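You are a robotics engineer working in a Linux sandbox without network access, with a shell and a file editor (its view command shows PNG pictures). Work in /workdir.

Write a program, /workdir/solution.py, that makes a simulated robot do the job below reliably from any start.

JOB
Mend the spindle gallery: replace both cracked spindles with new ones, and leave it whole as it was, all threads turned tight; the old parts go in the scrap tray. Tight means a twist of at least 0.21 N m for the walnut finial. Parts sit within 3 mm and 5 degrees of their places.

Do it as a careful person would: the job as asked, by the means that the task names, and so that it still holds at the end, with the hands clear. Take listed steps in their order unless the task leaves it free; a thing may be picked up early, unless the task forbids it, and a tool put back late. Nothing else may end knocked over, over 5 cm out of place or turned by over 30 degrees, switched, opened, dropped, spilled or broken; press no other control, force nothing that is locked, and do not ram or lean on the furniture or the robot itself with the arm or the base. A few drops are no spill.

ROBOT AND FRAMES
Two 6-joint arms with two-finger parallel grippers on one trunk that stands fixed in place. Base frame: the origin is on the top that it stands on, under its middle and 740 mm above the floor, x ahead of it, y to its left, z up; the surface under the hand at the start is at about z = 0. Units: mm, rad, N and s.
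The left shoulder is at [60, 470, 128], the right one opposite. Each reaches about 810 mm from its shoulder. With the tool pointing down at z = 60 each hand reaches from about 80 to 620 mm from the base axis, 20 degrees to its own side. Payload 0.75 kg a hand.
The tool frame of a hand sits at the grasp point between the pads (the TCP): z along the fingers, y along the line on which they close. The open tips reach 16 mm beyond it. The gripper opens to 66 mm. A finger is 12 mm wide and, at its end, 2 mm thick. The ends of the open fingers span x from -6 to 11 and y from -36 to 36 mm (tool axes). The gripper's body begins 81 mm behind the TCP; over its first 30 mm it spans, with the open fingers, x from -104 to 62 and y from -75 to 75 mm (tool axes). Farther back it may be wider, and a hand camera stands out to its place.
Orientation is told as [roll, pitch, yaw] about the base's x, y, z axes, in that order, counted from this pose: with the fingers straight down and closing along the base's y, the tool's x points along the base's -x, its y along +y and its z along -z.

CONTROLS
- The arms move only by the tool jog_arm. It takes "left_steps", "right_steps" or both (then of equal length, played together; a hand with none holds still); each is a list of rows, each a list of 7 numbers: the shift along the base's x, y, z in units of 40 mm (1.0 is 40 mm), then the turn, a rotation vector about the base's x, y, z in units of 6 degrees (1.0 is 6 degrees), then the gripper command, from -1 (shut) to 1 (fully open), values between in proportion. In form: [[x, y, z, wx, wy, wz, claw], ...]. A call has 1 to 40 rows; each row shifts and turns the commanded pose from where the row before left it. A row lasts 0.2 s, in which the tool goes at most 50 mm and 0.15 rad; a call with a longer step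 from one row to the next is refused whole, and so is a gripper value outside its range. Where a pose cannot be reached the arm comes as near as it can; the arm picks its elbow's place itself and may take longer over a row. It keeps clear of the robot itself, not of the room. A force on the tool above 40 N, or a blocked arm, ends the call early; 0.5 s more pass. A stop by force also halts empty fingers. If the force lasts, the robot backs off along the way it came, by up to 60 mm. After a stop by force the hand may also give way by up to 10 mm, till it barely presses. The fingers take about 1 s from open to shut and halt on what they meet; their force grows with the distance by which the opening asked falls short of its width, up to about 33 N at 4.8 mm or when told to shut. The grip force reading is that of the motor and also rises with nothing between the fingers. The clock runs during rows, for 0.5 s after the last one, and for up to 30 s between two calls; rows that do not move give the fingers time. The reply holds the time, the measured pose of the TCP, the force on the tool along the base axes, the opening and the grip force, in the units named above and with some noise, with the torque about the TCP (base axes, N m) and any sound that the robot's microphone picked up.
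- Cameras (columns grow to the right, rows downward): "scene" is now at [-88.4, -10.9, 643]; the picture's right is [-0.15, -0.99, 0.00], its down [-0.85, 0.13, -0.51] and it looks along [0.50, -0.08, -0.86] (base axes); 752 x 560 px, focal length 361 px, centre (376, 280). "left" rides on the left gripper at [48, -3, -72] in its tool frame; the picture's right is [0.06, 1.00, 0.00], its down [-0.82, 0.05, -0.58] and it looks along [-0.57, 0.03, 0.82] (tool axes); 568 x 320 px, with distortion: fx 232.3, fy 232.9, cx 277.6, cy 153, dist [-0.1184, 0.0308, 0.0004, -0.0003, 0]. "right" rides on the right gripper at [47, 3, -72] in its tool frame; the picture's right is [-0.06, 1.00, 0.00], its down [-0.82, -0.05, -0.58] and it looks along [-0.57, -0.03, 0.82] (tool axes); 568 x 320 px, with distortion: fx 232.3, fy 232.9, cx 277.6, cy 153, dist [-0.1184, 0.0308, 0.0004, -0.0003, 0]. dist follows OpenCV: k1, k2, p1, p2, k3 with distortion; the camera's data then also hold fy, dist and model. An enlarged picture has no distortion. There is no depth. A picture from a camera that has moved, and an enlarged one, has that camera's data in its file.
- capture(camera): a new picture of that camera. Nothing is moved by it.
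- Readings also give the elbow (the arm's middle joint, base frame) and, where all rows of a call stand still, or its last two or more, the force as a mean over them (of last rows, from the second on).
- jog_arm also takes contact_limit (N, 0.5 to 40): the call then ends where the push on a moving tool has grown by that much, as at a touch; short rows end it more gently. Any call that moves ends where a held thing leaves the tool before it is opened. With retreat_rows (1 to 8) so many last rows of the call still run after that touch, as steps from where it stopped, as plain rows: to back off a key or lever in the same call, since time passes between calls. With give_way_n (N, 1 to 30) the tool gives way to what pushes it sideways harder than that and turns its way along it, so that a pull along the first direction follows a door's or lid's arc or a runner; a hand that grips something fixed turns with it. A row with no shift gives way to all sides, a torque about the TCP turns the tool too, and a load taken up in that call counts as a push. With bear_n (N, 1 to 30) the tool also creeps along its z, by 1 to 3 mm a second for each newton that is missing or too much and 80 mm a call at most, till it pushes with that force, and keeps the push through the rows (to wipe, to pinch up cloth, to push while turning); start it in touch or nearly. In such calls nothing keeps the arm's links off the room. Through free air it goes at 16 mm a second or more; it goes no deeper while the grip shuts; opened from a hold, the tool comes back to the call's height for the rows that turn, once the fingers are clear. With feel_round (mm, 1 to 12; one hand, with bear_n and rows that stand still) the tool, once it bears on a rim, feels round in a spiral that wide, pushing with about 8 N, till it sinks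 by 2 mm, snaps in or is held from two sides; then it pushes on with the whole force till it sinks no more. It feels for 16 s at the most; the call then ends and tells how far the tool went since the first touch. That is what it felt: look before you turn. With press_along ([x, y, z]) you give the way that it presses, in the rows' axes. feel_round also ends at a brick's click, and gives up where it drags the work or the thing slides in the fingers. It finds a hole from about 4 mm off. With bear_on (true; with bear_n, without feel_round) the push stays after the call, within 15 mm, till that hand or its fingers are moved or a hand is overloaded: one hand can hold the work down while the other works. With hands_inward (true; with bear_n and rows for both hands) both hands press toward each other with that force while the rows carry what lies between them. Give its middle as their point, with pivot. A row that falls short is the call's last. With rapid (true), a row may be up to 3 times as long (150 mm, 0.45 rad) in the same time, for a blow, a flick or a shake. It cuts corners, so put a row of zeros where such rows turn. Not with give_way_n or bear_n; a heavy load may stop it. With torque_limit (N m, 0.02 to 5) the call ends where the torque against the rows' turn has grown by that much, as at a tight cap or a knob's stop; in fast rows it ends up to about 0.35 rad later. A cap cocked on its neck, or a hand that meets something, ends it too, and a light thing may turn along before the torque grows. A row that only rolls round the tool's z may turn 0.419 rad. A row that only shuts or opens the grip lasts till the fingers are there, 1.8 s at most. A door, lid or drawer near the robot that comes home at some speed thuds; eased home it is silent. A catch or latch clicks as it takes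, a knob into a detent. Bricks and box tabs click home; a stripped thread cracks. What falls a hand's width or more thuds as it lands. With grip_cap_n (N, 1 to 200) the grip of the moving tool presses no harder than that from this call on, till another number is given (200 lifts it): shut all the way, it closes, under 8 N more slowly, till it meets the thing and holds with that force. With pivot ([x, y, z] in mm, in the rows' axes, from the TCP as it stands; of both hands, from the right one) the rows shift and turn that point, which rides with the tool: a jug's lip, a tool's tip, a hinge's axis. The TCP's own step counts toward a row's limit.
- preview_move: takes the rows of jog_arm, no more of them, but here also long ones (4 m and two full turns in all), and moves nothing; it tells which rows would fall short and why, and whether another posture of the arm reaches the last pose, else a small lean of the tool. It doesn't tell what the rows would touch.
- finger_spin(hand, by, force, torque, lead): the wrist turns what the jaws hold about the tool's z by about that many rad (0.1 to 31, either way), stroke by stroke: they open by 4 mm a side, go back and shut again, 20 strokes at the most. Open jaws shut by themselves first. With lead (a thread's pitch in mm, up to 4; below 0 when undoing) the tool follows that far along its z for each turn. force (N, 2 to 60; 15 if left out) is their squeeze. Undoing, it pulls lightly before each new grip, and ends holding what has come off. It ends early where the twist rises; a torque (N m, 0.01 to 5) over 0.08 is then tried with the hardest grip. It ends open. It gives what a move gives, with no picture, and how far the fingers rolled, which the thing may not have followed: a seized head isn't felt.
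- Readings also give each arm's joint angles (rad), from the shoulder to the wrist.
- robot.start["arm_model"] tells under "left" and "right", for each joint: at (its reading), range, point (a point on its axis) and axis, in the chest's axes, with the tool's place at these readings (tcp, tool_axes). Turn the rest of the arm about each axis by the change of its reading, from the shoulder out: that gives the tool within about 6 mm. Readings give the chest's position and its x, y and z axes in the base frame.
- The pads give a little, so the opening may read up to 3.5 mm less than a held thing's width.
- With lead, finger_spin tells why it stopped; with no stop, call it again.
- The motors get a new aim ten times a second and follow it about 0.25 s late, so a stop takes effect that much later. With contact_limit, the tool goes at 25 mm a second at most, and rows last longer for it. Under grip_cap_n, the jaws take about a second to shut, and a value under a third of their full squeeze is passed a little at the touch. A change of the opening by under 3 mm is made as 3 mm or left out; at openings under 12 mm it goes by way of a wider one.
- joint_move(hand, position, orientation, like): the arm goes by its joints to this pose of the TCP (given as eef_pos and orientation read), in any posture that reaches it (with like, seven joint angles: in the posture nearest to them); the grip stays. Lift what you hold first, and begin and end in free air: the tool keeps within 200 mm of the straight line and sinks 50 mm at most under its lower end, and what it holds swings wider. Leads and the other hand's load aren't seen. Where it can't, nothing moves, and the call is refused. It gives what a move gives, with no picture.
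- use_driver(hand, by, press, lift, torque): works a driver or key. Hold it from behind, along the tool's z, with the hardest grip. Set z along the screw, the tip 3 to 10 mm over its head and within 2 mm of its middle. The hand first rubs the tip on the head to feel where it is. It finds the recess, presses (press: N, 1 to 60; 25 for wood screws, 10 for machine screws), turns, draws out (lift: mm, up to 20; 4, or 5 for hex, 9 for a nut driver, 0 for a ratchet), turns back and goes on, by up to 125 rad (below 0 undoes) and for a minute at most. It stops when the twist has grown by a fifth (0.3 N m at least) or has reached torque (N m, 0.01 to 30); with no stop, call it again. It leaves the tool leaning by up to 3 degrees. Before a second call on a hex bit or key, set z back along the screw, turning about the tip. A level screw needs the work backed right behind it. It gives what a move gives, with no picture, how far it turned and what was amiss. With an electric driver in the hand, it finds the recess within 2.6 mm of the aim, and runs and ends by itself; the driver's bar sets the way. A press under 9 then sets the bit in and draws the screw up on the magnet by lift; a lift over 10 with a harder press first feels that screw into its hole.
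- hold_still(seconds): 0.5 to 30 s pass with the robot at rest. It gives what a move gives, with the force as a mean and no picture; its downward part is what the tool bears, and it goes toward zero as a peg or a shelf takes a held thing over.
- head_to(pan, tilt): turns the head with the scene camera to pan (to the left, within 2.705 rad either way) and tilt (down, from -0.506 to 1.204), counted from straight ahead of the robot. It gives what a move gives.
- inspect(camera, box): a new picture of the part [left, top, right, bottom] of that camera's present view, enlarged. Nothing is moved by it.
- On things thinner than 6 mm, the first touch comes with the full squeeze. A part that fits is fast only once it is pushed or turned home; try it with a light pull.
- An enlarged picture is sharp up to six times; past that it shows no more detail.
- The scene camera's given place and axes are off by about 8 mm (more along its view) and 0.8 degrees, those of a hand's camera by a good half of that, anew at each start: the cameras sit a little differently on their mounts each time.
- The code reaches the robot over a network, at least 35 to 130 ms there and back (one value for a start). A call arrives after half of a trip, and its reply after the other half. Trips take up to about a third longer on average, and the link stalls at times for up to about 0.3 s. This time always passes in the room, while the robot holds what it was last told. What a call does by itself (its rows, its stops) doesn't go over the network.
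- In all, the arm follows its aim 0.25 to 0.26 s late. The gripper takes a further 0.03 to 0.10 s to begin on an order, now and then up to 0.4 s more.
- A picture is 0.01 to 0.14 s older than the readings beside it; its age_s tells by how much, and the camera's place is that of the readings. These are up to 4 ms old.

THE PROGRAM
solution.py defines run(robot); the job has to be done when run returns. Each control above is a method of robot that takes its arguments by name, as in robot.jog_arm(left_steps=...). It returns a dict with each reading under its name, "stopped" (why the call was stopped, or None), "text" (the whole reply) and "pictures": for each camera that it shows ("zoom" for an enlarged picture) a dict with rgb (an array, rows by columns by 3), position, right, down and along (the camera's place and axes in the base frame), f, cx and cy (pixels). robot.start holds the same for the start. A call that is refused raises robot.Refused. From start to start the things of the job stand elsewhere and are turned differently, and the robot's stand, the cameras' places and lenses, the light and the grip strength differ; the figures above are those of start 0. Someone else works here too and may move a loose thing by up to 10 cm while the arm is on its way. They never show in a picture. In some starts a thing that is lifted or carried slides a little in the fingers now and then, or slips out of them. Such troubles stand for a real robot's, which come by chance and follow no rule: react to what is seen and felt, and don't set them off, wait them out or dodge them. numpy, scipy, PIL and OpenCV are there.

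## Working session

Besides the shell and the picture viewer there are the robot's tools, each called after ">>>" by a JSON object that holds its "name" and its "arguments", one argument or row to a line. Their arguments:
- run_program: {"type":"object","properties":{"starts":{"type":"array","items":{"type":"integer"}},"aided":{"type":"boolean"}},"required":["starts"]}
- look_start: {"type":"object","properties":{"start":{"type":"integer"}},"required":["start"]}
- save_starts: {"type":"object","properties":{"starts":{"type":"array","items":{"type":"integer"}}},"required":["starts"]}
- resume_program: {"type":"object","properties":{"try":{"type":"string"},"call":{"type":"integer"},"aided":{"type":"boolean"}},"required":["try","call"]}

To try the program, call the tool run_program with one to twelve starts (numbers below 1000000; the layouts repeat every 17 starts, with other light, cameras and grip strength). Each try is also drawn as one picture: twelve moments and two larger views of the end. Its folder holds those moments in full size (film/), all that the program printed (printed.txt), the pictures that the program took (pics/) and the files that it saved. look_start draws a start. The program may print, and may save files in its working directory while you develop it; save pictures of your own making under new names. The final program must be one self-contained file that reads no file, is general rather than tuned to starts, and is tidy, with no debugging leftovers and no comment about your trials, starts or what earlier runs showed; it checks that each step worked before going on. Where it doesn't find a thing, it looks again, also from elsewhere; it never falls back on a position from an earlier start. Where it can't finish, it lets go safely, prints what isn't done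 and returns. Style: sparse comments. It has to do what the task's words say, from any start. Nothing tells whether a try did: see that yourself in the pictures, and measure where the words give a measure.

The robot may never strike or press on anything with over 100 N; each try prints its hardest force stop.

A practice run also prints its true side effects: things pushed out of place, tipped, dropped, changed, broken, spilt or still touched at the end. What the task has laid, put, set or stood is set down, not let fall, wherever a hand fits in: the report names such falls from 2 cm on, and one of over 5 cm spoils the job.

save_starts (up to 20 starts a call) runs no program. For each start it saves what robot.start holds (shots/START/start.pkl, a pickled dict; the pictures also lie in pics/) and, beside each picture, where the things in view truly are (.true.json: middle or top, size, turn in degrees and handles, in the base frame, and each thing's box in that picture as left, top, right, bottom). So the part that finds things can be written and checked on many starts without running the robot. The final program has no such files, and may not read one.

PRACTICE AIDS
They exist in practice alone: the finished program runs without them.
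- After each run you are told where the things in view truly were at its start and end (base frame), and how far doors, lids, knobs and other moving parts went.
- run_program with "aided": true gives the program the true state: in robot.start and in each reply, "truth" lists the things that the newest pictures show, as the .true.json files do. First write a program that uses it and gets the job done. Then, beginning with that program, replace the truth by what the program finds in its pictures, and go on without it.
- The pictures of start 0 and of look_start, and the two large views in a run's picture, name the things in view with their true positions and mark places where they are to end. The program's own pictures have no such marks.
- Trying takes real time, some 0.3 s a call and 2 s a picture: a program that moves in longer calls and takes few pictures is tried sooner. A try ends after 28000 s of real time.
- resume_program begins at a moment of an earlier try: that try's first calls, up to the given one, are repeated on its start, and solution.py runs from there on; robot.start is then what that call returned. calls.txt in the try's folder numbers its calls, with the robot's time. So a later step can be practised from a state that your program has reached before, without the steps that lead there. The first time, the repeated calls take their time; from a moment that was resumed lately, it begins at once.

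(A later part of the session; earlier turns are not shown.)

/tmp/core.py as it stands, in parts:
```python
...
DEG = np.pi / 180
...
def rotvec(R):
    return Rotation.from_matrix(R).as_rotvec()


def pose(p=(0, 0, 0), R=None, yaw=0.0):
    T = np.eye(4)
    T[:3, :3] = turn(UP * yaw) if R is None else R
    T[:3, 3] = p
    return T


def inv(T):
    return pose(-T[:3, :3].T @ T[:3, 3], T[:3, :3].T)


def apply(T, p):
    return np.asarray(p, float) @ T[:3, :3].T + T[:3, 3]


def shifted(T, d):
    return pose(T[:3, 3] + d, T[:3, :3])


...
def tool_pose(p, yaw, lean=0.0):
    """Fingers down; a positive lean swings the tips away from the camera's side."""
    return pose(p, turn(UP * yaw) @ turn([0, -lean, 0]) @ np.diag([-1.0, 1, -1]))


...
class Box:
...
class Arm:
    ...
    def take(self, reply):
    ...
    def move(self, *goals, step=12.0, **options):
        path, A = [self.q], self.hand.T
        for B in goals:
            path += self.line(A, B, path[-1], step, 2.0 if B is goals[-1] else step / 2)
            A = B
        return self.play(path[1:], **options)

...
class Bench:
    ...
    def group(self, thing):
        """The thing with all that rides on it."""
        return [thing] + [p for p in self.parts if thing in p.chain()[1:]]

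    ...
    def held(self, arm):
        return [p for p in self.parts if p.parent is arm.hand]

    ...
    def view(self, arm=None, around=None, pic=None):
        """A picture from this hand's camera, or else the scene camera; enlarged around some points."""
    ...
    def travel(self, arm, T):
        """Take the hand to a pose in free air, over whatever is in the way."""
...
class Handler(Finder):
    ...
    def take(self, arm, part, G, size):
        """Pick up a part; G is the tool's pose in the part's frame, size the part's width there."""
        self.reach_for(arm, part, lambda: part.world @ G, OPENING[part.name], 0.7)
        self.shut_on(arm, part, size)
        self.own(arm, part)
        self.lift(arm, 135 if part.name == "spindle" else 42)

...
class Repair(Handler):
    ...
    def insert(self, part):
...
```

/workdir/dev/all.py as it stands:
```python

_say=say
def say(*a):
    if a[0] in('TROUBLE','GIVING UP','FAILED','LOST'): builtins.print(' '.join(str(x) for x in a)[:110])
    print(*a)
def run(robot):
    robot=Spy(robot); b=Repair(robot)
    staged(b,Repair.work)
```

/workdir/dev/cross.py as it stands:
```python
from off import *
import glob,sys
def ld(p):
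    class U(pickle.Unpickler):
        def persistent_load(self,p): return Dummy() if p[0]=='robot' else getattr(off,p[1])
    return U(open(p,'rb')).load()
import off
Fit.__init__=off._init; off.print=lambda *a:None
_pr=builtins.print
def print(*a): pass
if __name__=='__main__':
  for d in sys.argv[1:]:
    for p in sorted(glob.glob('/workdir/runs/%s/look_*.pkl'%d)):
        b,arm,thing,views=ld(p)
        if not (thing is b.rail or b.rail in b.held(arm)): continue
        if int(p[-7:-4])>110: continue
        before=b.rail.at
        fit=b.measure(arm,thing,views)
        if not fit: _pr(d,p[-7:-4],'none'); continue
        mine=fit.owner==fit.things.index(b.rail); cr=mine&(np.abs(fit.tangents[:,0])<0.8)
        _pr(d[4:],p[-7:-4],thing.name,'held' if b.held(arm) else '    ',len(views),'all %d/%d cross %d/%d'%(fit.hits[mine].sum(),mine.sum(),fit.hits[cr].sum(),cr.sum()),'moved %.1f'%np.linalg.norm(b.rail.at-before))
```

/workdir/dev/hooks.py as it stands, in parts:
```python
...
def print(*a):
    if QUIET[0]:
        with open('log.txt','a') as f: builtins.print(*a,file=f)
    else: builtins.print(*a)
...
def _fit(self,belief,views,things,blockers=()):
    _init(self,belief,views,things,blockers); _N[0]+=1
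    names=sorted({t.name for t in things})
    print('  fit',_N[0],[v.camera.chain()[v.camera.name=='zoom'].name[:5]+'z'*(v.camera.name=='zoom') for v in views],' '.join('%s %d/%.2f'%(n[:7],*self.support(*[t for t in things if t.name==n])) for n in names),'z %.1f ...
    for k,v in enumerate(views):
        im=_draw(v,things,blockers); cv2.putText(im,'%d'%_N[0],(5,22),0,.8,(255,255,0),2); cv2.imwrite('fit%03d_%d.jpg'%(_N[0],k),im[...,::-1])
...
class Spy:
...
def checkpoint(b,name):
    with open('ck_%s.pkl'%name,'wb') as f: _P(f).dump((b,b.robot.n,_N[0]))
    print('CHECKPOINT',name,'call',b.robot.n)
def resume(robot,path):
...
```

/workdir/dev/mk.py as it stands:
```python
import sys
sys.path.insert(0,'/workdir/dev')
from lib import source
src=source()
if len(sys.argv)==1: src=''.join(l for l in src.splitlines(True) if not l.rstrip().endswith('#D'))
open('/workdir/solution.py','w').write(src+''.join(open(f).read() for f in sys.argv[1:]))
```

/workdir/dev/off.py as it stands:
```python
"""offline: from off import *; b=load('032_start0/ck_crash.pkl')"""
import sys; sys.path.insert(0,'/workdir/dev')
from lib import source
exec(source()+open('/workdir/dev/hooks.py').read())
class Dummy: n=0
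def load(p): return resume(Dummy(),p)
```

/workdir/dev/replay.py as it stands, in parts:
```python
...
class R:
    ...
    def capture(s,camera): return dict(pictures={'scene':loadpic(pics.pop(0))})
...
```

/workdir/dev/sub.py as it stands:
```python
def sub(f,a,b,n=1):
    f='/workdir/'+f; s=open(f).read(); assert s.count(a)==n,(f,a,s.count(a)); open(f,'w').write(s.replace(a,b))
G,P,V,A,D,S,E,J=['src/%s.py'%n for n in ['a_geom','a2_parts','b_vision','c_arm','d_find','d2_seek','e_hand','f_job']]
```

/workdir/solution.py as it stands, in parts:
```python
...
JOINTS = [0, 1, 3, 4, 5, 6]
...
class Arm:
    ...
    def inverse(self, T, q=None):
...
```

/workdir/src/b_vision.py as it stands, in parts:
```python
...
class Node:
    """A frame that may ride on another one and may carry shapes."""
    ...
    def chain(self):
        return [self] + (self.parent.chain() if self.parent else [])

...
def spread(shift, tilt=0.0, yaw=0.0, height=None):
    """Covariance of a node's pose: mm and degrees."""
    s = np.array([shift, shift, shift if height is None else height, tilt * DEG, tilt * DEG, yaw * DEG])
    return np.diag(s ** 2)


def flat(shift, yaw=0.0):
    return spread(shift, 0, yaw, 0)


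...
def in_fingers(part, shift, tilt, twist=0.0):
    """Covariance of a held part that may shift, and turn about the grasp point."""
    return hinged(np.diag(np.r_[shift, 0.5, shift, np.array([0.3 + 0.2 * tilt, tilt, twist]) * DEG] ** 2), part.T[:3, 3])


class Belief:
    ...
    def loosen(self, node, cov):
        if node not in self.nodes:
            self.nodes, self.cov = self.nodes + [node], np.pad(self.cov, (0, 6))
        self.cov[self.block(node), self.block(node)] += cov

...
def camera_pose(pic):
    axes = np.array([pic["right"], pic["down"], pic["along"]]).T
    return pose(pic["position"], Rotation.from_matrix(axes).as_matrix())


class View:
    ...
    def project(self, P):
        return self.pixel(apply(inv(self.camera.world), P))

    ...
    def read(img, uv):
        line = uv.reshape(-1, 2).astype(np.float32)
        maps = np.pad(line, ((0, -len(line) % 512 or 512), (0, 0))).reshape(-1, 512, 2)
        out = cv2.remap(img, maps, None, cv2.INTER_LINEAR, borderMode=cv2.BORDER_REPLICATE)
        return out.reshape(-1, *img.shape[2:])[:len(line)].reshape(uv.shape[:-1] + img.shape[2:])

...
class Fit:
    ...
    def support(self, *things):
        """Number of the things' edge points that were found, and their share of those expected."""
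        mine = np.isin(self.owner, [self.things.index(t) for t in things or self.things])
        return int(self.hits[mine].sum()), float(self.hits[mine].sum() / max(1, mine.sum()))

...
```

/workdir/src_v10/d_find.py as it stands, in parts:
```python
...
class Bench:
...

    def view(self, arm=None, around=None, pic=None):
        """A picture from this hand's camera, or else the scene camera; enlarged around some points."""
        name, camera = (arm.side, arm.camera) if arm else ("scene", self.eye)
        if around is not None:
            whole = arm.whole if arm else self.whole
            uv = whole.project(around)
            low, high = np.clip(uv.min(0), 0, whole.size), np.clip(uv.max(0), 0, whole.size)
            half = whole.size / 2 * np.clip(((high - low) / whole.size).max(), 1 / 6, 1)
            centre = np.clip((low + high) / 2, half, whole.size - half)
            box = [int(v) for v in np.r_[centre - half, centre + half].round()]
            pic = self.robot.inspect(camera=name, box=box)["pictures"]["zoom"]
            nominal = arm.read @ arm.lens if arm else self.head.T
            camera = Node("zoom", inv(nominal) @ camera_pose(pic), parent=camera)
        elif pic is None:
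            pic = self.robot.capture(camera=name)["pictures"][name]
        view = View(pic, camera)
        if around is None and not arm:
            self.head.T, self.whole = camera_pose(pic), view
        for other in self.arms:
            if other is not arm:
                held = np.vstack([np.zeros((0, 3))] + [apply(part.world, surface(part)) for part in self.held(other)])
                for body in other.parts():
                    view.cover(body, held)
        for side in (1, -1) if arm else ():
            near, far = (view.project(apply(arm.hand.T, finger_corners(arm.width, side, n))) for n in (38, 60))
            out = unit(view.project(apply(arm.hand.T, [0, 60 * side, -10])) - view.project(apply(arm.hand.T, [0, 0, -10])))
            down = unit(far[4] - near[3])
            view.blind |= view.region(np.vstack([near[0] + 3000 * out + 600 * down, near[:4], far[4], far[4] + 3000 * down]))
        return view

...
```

View /tmp/a.png

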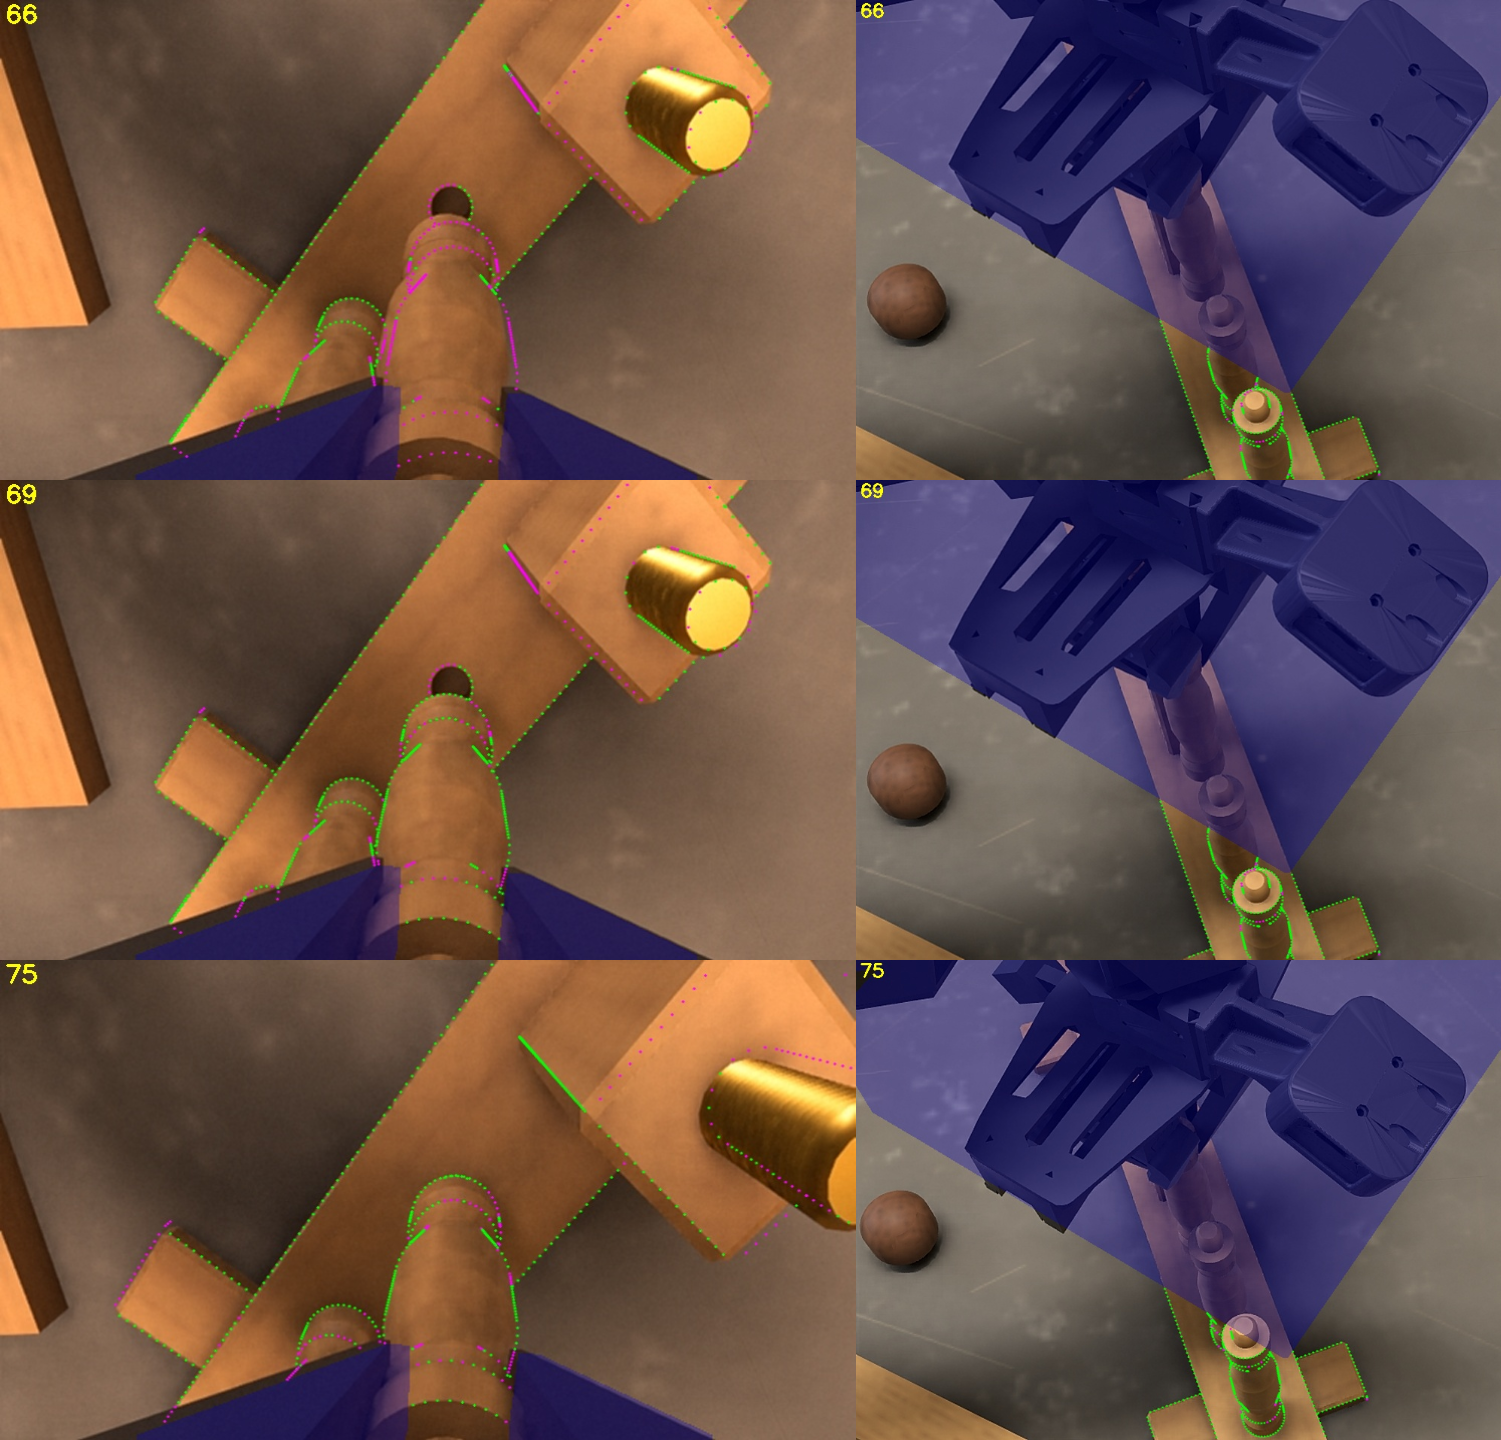

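```bash
cd /workdir/dev && cat > t14.py <<'EOF'
from cross import *; from cross import _pr
rows=[]
for d,n in (('070_start5011',66),('067_start4041',116),('070_start5003',None),('070_start5006',None)):
    if n is None:
        for p in sorted(glob.glob('/workdir/runs/%s/look_*.pkl'%d)):
            b,arm,thing,views=ld(p)
            if len(views)==3: break
    else: b,arm,thing,views=ld('/workdir/runs/%s/look_%03d.pkl'%(d,n))
    W,Z=views[:2]
    u,v=np.meshgrid(np.arange(Z.size[0]),np.arange(Z.size[1]))
    Q=np.stack([(u-Z.c[0])/Z.f[0],(v-Z.c[1])/Z.f[1],np.ones_like(u)],-1)*100
    uv=W.project(apply(Z.camera.world,Q.reshape(-1,3))).reshape(*u.shape,2).astype(np.float32)
    warp=cv2.remap(W.rgb,uv,None,cv2.INTER_CUBIC)
    a,c=[cv2.GaussianBlur(cv2.cvtColor(i,cv2.COLOR_RGB2GRAY).astype(np.float32),(0,0),s) for i,s in((warp,1),(Z.rgb,2))]
    M=np.eye(2,3,dtype=np.float32); cc,M=cv2.findTransformECC(c,a,M,cv2.MOTION_AFFINE)
    pts=np.array([[0,0,1],[567,0,1],[284,160,1],[0,319,1],[567,319,1]])
    _pr(d,'f',Z.f,W.f,'rel',Z.camera.T[:3,3],'cc %.3f'%cc,((pts@M.T-pts[:,:2])*W.f[0]/Z.f[0]).round(2).tolist())
    rows.append(np.hstack([warp,Z.rgb,np.clip(128+2*(warp.astype(int)-Z.rgb),0,255).astype(np.uint8)]))
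cv2.imwrite('/tmp/a.png',np.vstack(rows)[...,::-1])
EOF
python3 t14.py
```

```text
070_start5011 f [501.1 501.1] [232.3 232.9] rel [-1.24 -1.32 -0.64] cc 0.964 [[5.89, 10.99], [2.06, 6.72], [3.1, 4.94], [4.15, 3.19], [0.31, -1.08]]
067_start4041 f [459.7 459.7] [232.3 232.9] rel [0.84 0.64 0.15] cc 0.981 [[-3.17, 4.94], [-2.59, 2.24], [-3.12, 0.56], [-3.65, -1.1], [-3.08, -3.79]]
070_start5003 f [463.3 463.3] [232.3 232.9] rel [ 0.54 -0.19 -0.73] cc 0.984 [[-0.71, 5.8], [-2.26, 8.99], [-1.29, 3.54], [-0.32, -1.89], [-1.88, 1.31]]
070_start5006 f [484.4 484.4] [232.3 232.9] rel [-0.02  1.34  0.44] cc 0.990 [[0.96, -1.73], [0.44, -3.34], [-0.02, -3.26], [-0.48, -3.17], [-0.99, -4.79]]
```

View /tmp/a.png

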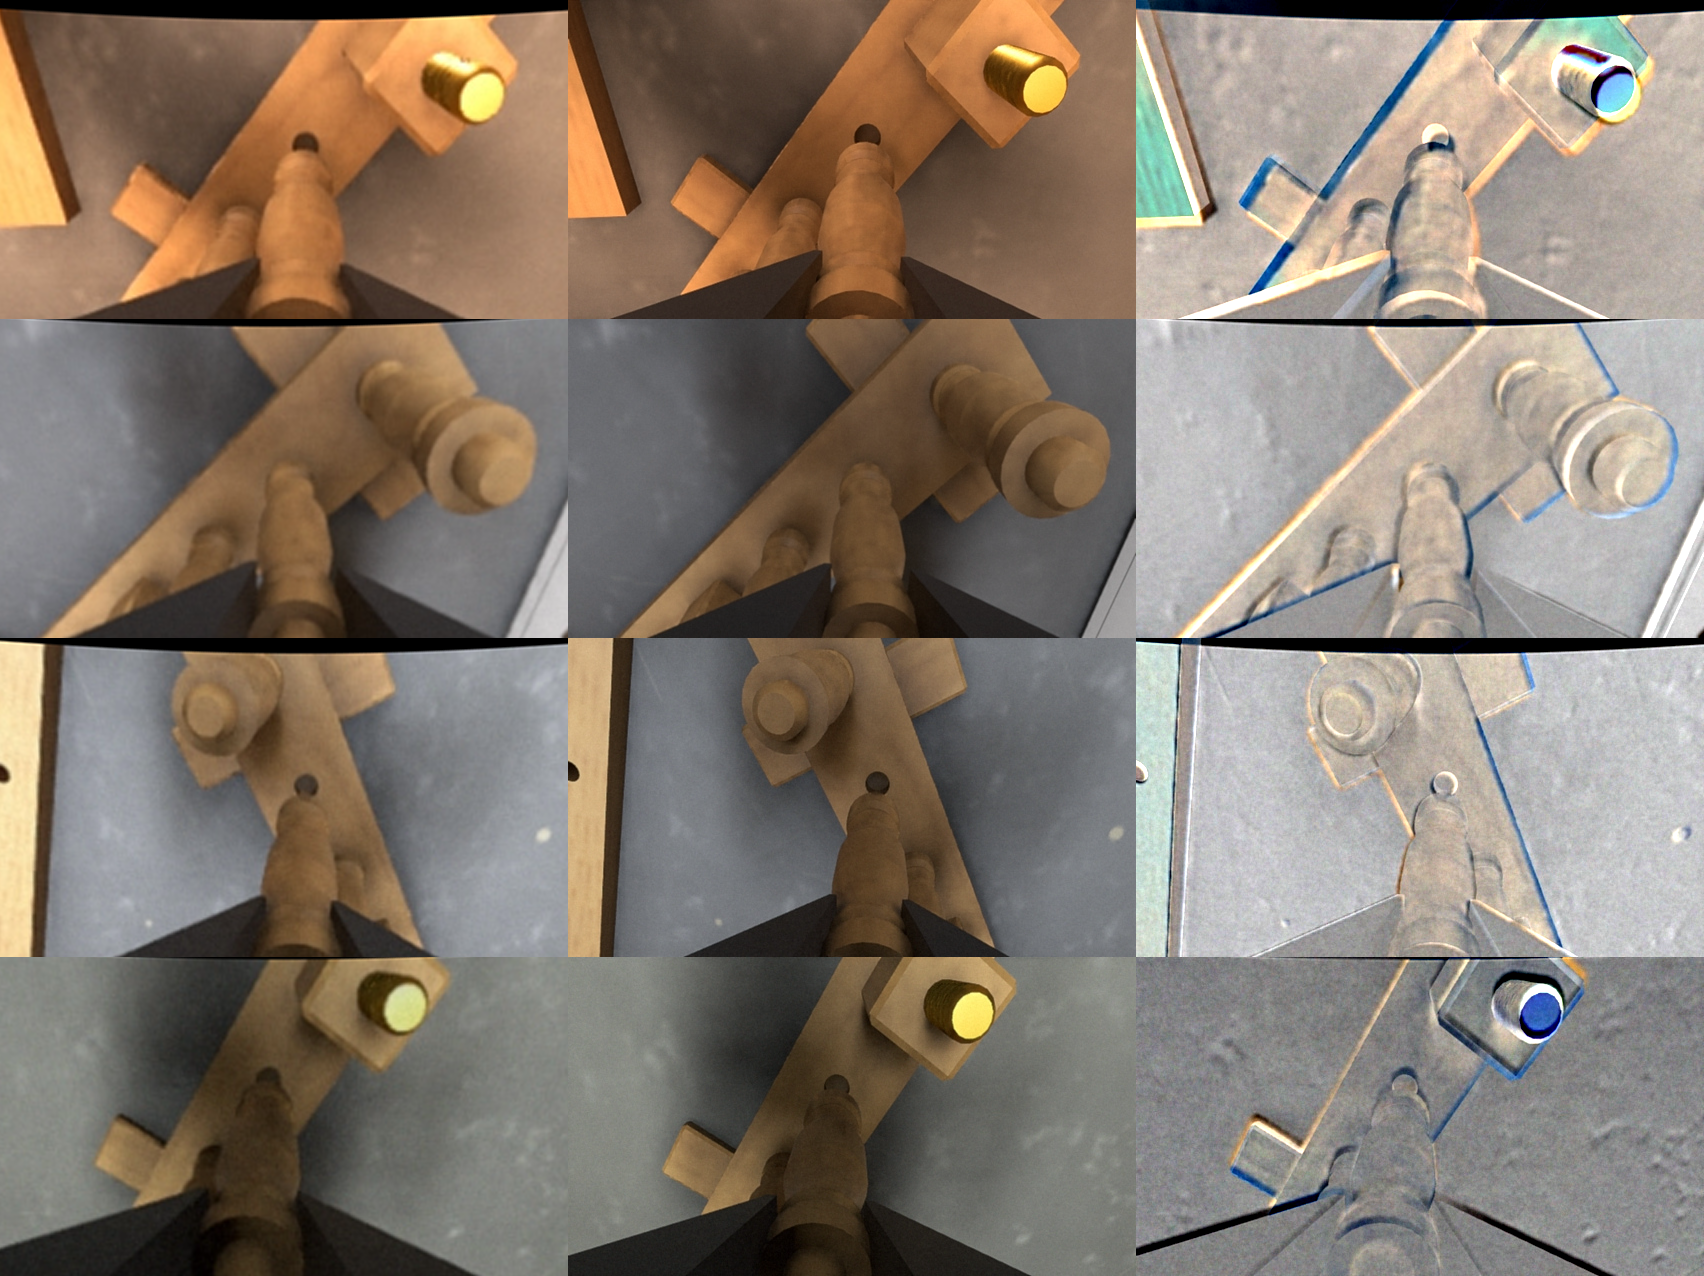

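```bash
cd /workdir; ls runs/070_start5011/pics | tail -30 | tr '\n' ' '; for f in $(ls runs/070_start5011/pics/*.json | tail -6); do echo $f; cat $f | tr -d ' \n'; echo; done; cd dev; cat > t15.py <<'EOF'
from cross import *; from cross import _pr
np.set_printoptions(precision=3)
for n in (66,74):
    b,arm,thing,views=ld('/workdir/runs/070_start5011/look_%03d.pkl'%n)
    N=arm.read@arm.lens
    _pr('nominal',N[:3,3],N[:3,:3].T.ravel()); _pr('zoom rel',views[1].camera.T[:3,3],rotvec(views[1].camera.T[:3,:3])/DEG, 'scene rel',views[2].camera.T[:3,3],rotvec(views[2].camera.T[:3,:3])/DEG)
    _pr('lens',arm.lens[:3,3],'cam',arm.camera.T[:3,3])
EOF
python3 t15.py
```

```text
236_right.json 236_right.png 243_right.json 243_right.png 246_right.json 246_right.png 251_right.json 251_right.png 256_left.json 256_left.png 258_left.json 258_left.png 260_left.json 260_left.png 269_zoom.json 269_zoom.png 270_left.json 270_left.png 272_zoom.json 272_zoom.png 273_left.json 273_left.png 274_zoom.json 274_zoom.png 278_zoom.json 278_zoom.png 279_left.json 279_left.png 280_zoom.json 280_zoom.png runs/070_start5011/pics/272_zoom.json
{"position":[-91.0,-5.2,640.0],"right":[-0.0742,-0.9972,0.0],"down":[-0.881,0.0656,-0.4685],"along":[0.4672,-0.0348,-0.8835],"f":1703.5,"cx":619.6,"cy":283.0,"age_s":0.026}
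runs/070_start5011/pics/273_left.json
{"position":[226.1,94.2,236.8],"right":[0.8279,-0.5604,-0.0236],"down":[-0.4436,-0.6801,0.5836],"along":[-0.3431,-0.4727,-0.8116],"f":232.3,"cx":277.6,"cy":153.0,"fy":232.9,"dist":[-0.1184,0.0308,0.0004,-0.0003,0],"model":"radial","age_s":0.015}
runs/070_start5011/pics/274_zoom.json
{"position":[226.1,94.2,236.8],"right":[0.8279,-0.5604,-0.0236],"down":[-0.4436,-0.6801,0.5836],"along":[-0.3431,-0.4727,-0.8116],"f":501.1,"cx":302.4,"cy":357.8,"age_s":0.028}
runs/070_start5011/pics/278_zoom.json
{"position":[-91.0,-5.2,640.0],"right":[-0.0742,-0.9972,0.0],"down":[-0.881,0.0656,-0.4685],"along":[0.4672,-0.0348,-0.8835],"f":1686.9,"cx":605.4,"cy":244.3,"age_s":0.038}
runs/070_start5011/pics/279_left.json
{"position":[224.9,95.3,205.0],"right":[0.8303,-0.5572,-0.013],"down":[-0.4473,-0.6802,0.5808],"along":[-0.3325,-0.4763,-0.814],"f":232.3,"cx":277.6,"cy":153.0,"fy":232.9,"dist":[-0.1184,0.0308,0.0004,-0.0003,0],"model":"radial","age_s":0.038}
runs/070_start5011/pics/280_zoom.json
{"position":[224.9,95.3,205.0],"right":[0.8303,-0.5572,-0.013],"down":[-0.4473,-0.6802,0.5808],"along":[-0.3325,-0.4763,-0.814],"f":504.1,"cx":307.4,"cy":360.1,"age_s":0.017}
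nominal [226.322  92.307 237.026] [ 0.829 -0.559 -0.024 -0.442 -0.681  0.584 -0.342 -0.473 -0.812]
zoom rel [-1.237 -1.323 -0.636] [-0.005 -0.053  0.09 ] scene rel [0. 0. 0.] [0. 0. 0.]
lens [ 47.252  -1.696 -71.078] cam [ 44.692  -1.11  -69.003]
nominal [225.657  93.7   205.165] [ 0.831 -0.556 -0.013 -0.446 -0.68   0.582 -0.332 -0.478 -0.813]
zoom rel [-1.517 -0.846 -0.378] [ 0.071 -0.053  0.033] scene rel [0. 0. 0.] [0. 0. 0.]
lens [ 47.252  -1.696 -71.078] cam [ 44.696  -1.086 -68.992]
```

```bash
cd /workdir; cat > /tmp/probe.py <<'EOF'
def run(robot):
    robot=Spy(robot); b=Repair(robot); a=b.left
    np.set_printoptions(precision=2)
    def rd(r):
        R = Rotation.from_euler("xyz", r["left_orientation"]).as_matrix() @ np.diag([-1.0, 1, -1]); return pose(r["left_eef_pos"], R)
    def rep(tag):
        r=robot.capture(camera='left'); C=camera_pose(r['pictures']['left']); L=inv(a.read)@C
        s='%s lens %s rot %s'%(tag,L[:3,3]-a.lens[:3,3],rotvec(a.lens[:3,:3].T@L[:3,:3])/DEG)
        if 'left_eef_pos' in r: s+=' moved %s own %s'%(rd(r)[:3,3]-a.read[:3,3],(inv(rd(r))@C)[:3,3]-a.lens[:3,3])
        builtins.print(s); return r
    r=rep('start'); builtins.print(list(r))
    for T in (tool_pose([320,430,320],-0.2),tool_pose([250,150,300],-1.0),tool_pose([300,100,280],0.3,0.3),tool_pose([330,200,260],-2.0)):
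        b.travel(a,T); rep('travel'); rep('again')
        before=a.read; a.take(robot.hold_still(seconds=3)); builtins.print('   held',a.read[:3,3]-before[:3,3]); rep('held')
        a.move(shifted(T,[5,5,-20])); rep('move')
        before=a.read; a.take(robot.hold_still(seconds=3)); builtins.print('   held',a.read[:3,3]-before[:3,3]); rep('held')
EOF
python3 dev/mk.py dev/hooks.py /tmp/probe.py
```

```text
(no output)
```

>>> {"name": "resume_program", "arguments": {
  "try": "070_start5011",
  "call": 0
}}

```text
refused: call: 1 to 239 in that try
```

>>> {"name": "run_program", "arguments": {
  "starts": [5011]
}}

```text
start 5011: the program ran to its end; ended at 62 s after 38 calls; force stops 0; side effects: none; picture: runs/071_start5011/film.png
truly, at the start (base frame, mm): oak rail base middle [236.0, 65.0, 77.0], turned -162.0 degrees; oak spindle middle [356.0, 103.0, 78.0], turned -162.0 degrees; oak spindle middle [319.0, 358.0, 70.0], turned -107.0 degrees; oak spindle middle [276.0, 77.0, 78.0], turned -162.0 degrees; oak spindle middle [305.0, 310.0, 70.0], turned -107.0 degrees; oak spindle middle [116.0, 26.0, 78.0], turned -162.0 degrees; oak handrail middle [236.0, 65.0, 135.0], turned -162.0 degrees; walnut finial middle [236.0, 65.0, 161.0], turned -162.0 degrees; cracked spindle middle [316.0, 90.0, 78.0], turned -162.0 degrees; scrap tray top [268.0, -332.0, 4.0], turned -72.0 degrees; spindle holder middle [378.0, 314.0, 11.0], turned -107.0 degrees; scrap tray middle [268.0, -332.0, 15.0], turned -72.0 degrees; leaflet middle [536.0, 1.0, 133.0], turned -98.0 degrees
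truly, at the end (base frame, mm): oak rail base middle [236.0, 65.0, 77.0], turned -162.0 degrees; oak spindle middle [356.0, 103.0, 78.0], turned -162.0 degrees; oak spindle middle [319.0, 358.0, 70.0], turned -107.0 degrees; oak spindle middle [276.0, 77.0, 78.0], turned -162.0 degrees; oak spindle middle [305.0, 310.0, 70.0], turned -107.0 degrees; oak spindle middle [156.0, 39.0, 78.0], turned -162.0 degrees; oak spindle middle [116.0, 26.0, 78.0], turned -162.0 degrees; oak handrail middle [236.0, 65.0, 135.0], turned -162.0 degrees; walnut finial middle [236.0, 65.0, 161.0], turned -162.0 degrees; cracked spindle middle [316.0, 90.0, 78.0], turned -162.0 degrees; cracked spindle middle [196.0, 52.0, 78.0], turned -162.0 degrees; scrap tray top [268.0, -332.0, 4.0], turned -72.0 degrees; spindle holder middle [378.0, 314.0, 11.0], turned -107.0 degrees; leaflet middle [536.0, 1.0, 133.0], turned -98.0 degrees; scrap tray middle [268.0, -332.0, 15.0], turned -72.0 degrees; walnut brace middle [333.0, 575.0, 18.0], turned -90.0 degrees
start lens [ 0.2  0.2 -0.1] rot [0.07 0.07 0.05]
['stopped', 'text', 'taken', 'pictures']
travel lens [ 0.4  -0.24  0.21] rot [-0.06  0.    0.01]
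again lens [ 0.4  -0.24  0.21] rot [-0.06 -0.    0.01]
   held [0.  0.  0.2]
held lens [ 0.33 -0.36  0.11] rot [-0.01  0.    0.04]
move lens [ 0.21 -0.16  0.04] rot [-0.07  0.02  0.07]
   held [-0.1  0.  -0.1]
held lens [ 0.21 -0.16  0.04] rot [-0.07  0.02  0.08]
travel lens [ 0.73 -0.36 -0.03] rot [-0.   -0.02  0.1 ]
again lens [ 0.73 -0.36 -0.03] rot [-0.   -0.01  0.1 ]
   held [-0.1 -0.3  0.9]
held lens [ 0.98 -0.28 -0.12] rot [0.02 0.01 0.07]
move lens [ 0.93 -0.6   0.03] rot [-0.07 -0.02  0.12]
   held [-0.2  0.2 -0.1]
held lens [ 0.77 -0.75 -0.02] rot [-0.    0.05  0.04]
travel lens [ 0.1  -0.01 -0.03] rot [-0.02 -0.07  0.05]
again lens [ 0.07  0.09 -0.02] rot [-0.02 -0.07  0.05]
   held [-0.1  0.3 -0.1]
held lens [ 0.1  -0.01 -0.03] rot [-0.02 -0.07  0.07]
move lens [-0.09 -0.29  0.25] rot [ 0.01 -0.04  0.06]
   held [0.2 0.  0.6]
held lens [-0.1  -0.71 -0.06] rot [0.02 0.02 0.02]
travel lens [ 0.96 -1.33 -0.36] rot [0.05 0.04 0.1 ]
again lens [ 0.96 -1.33 -0.36] rot [0.05 0.04 0.1 ]
   held [0.2 0.  0.5]
held lens [ 1.01 -1.32 -0.26] rot [0.02 0.01 0.05]
move lens [ 0.98 -1.19  0.02] rot [ 0.03  0.04 -0.03]
   held [ 0.3 -0.2  0.5]
held lens [ 0.95 -1.51  0.02] rot [0.03 0.03 0.01]
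```

```bash
cd /workdir && cat > /tmp/e5.py <<'EOF'
import sys; sys.path.insert(0,'/workdir/dev')
from sub import *
sub(D,'''            nominal = arm.read @ arm.lens if arm else self.head.T
            camera = Node("zoom", inv(nominal) @ camera_pose(pic), parent=camera)
        elif pic is None:
''','''        else:
''')
sub(D,"def view(self, arm=None, around=None, pic=None):","def view(self, arm=None, around=None):")
sub('dev/hooks.py',"v.camera.chain()[v.camera.name=='zoom'].name[:5]+'z'*(v.camera.name=='zoom')","v.camera.name[:5]+'z'*bool(not v.dist.any() and abs(v.c[0]-375.5)>.01)")
EOF
python3 /tmp/e5.py; grep -n "pic=\|\.read\b" src/*.py | grep -v "view.read\|View.read\|self.read(\|plain.read"; cd dev; sed -i 's/^    W,Z=views\[:2\]/    W,Z=views[:2]; Z.camera.T=np.eye(4)/' t14.py; python3 t14.py; cat > t12.py <<'EOF'
from cross import *; from cross import _pr
L=[('067_start4041',116),('067_start4041',100),('067_start4044',74),('067_start4044',85),('067_start4036',88),('067_start4036',96),('067_start4042',65),('070_start5011',66),('070_start5011',74)]
for w,top in((21,126),(21.5,126),(22,126),(22.5,126),(22,125.5),(22,126.5)):
    out=[];hs=[]
    for d,n in L:
        b,arm,thing,views=ld('/workdir/runs/%s/look_%03d.pkl'%(d,n))
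        views[1].camera.T=np.eye(4)
        b.base.shapes[3]=Box((0,0,(30+top)/2),(w,w,top-30),False)
        things=b.group(b.base)+b.held(arm)
        b.belief.loosen(b.base,flat(2,0.5)); b.belief.loosen(b.held(arm)[0],in_fingers(b.held(arm)[0],3,3)); b.belief.loosen(arm.camera,spread(1,.2,.2)); b.belief.loosen(arm.hand,np.eye(6)*.004**2)
        fit=b.fit(views,things,0.3,tries=3)
        out.append(fit.support(b.base)[0]); hs.append(fit.support(*b.held(arm))[1])
    _pr(w,top,out,sum(out),np.array(hs))
EOF
python3 t12.py
```

```text
src/c_arm.py:48:        self.lens = inv(self.read) @ camera_pose(start["pictures"][side])
src/c_arm.py:135:        self.read = pose(reply[s + "_eef_pos"], R)
src/c_arm.py:136:        q = self.inverse(self.read, np.array(reply[s + "_joint angles"])[JOINTS])
070_start5011 f [501.1 501.1] [232.3 232.9] rel [0. 0. 0.] cc 0.965 [[2.06, 6.56], [-0.03, 2.94], [0.07, 1.36], [0.18, -0.21], [-1.91, -3.82]]
067_start4041 f [459.7 459.7] [232.3 232.9] rel [0. 0. 0.] cc 0.980 [[-0.06, 6.35], [0.52, 4.1], [-0.21, 2.13], [-0.93, 0.19], [-0.36, -2.07]]
070_start5003 f [463.3 463.3] [232.3 232.9] rel [0. 0. 0.] cc 0.984 [[-0.16, 4.09], [0.27, 7.73], [0.21, 2.6], [0.15, -2.52], [0.58, 1.11]]
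070_start5006 f [484.4 484.4] [232.3 232.9] rel [0. 0. 0.] cc 0.976 [[1.98, 5.52], [-0.97, 2.81], [-0.34, 1.26], [0.3, -0.27], [-2.66, -2.98]]
21 126 [557, 746, 583, 809, 916, 597, 564, 465, 486] 5723 [0.83 0.81 0.86 0.85 0.9  0.8  0.92 0.84 0.84]
21.5 126 [508, 741, 628, 836, 896, 532, 510, 511, 504] 5666 [0.84 0.8  0.86 0.84 0.9  0.8  0.92 0.85 0.84]
22 126 [454, 644, 629, 791, 755, 494, 492, 510, 501] 5270 [0.83 0.81 0.86 0.84 0.9  0.8  0.92 0.85 0.83]
22.5 126 [461, 649, 601, 749, 730, 507, 490, 461, 461] 5109 [0.84 0.8  0.86 0.84 0.88 0.8  0.77 0.85 0.84]
22 125.5 [483, 669, 633, 805, 805, 514, 514, 513, 514] 5450 [0.83 0.81 0.86 0.85 0.9  0.8  0.92 0.85 0.83]
22 126.5 [446, 639, 622, 770, 738, 484, 454, 484, 490] 5127 [0.83 0.81 0.86 0.84 0.89 0.8  0.92 0.85 0.83]
```

View /tmp/a.png

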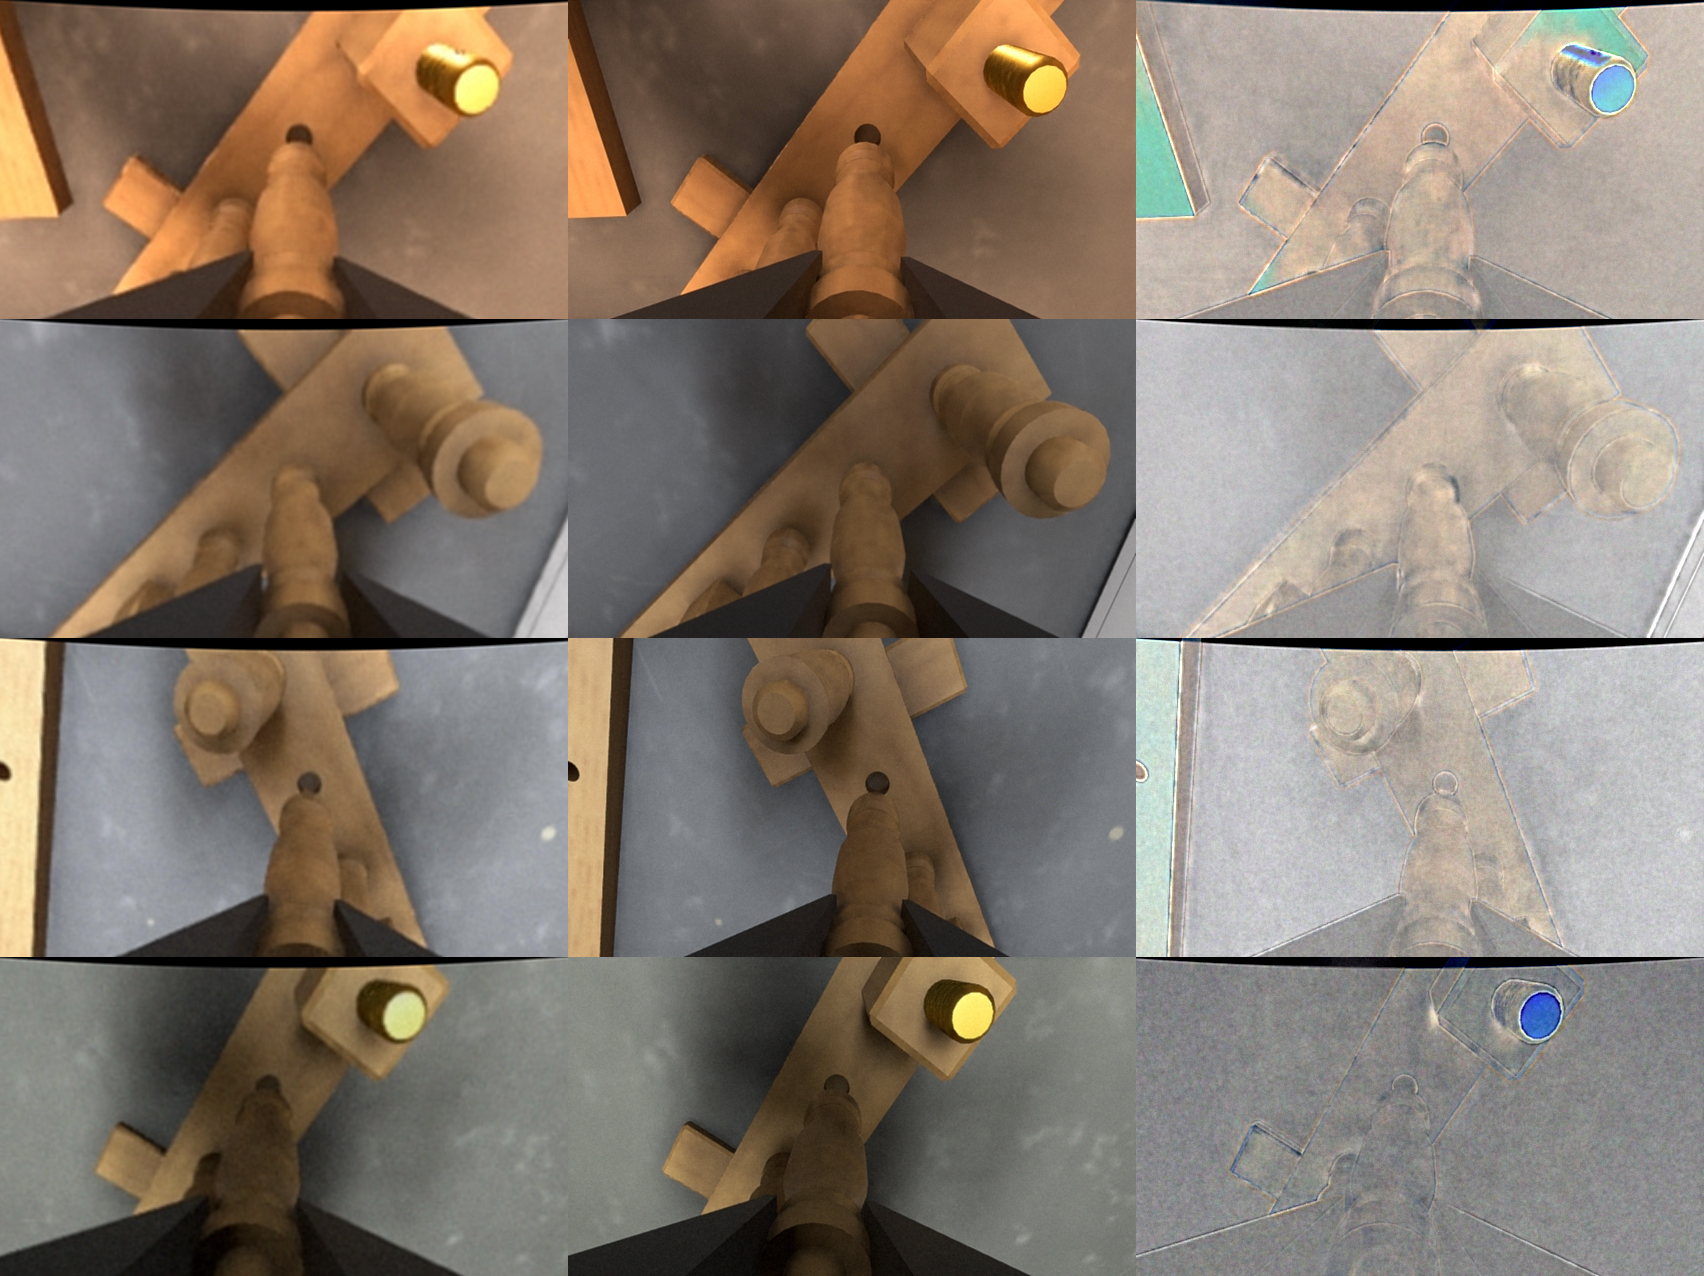

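```bash
cd /workdir && cat > /tmp/e6.py <<'EOF'
import sys; sys.path.insert(0,'/workdir/dev')
from sub import *
sub(A,"self.lens = inv(self.read) @","self.lens = inv(self.hand.T) @")
sub(A,'''        self.read = pose(reply[s + "_eef_pos"], R)
        q = self.inverse(self.read, np.array(reply[s + "_joint angles"])[JOINTS])
''','''        q = self.inverse(pose(reply[s + "_eef_pos"], R), np.array(reply[s + "_joint angles"])[JOINTS])
''')
sub('dev/hooks.py',"    print('CHECKPOINT',name,'call',b.robot.n)","    import resource; print('CHECKPOINT',name,'call',b.robot.n,'rss',resource.getrusage(0).ru_maxrss//1024,'cpu %.0f'%time.process_time())")
EOF
python3 /tmp/e6.py; grep -n "located\|TROUBLE\|STEP" runs/070_start5009/log.txt | tail -14; python3 dev/mk.py dev/hooks.py dev/all.py; python3 -m py_compile solution.py
```

```text
202:STEP take_spare 249
211:STEP insert 258
227:STEP take_rail 289
237:STEP seat_rail 301
255:STEP pick_up 330
272:TROUBLE 335 pick_up Trouble('the finial is not where it was')
290:STEP take_stock 335
327:   located finial [ 340.64 -117.85    0.  ] [ 248.86 -118.61   -2.95] 90 1
350:STEP pick_up 348
361:STEP set_finial_aside 360
369:STEP pick_up 373
380:STEP start_thread 384
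396:STEP screw_down 403
457:STEP check_result 491
```

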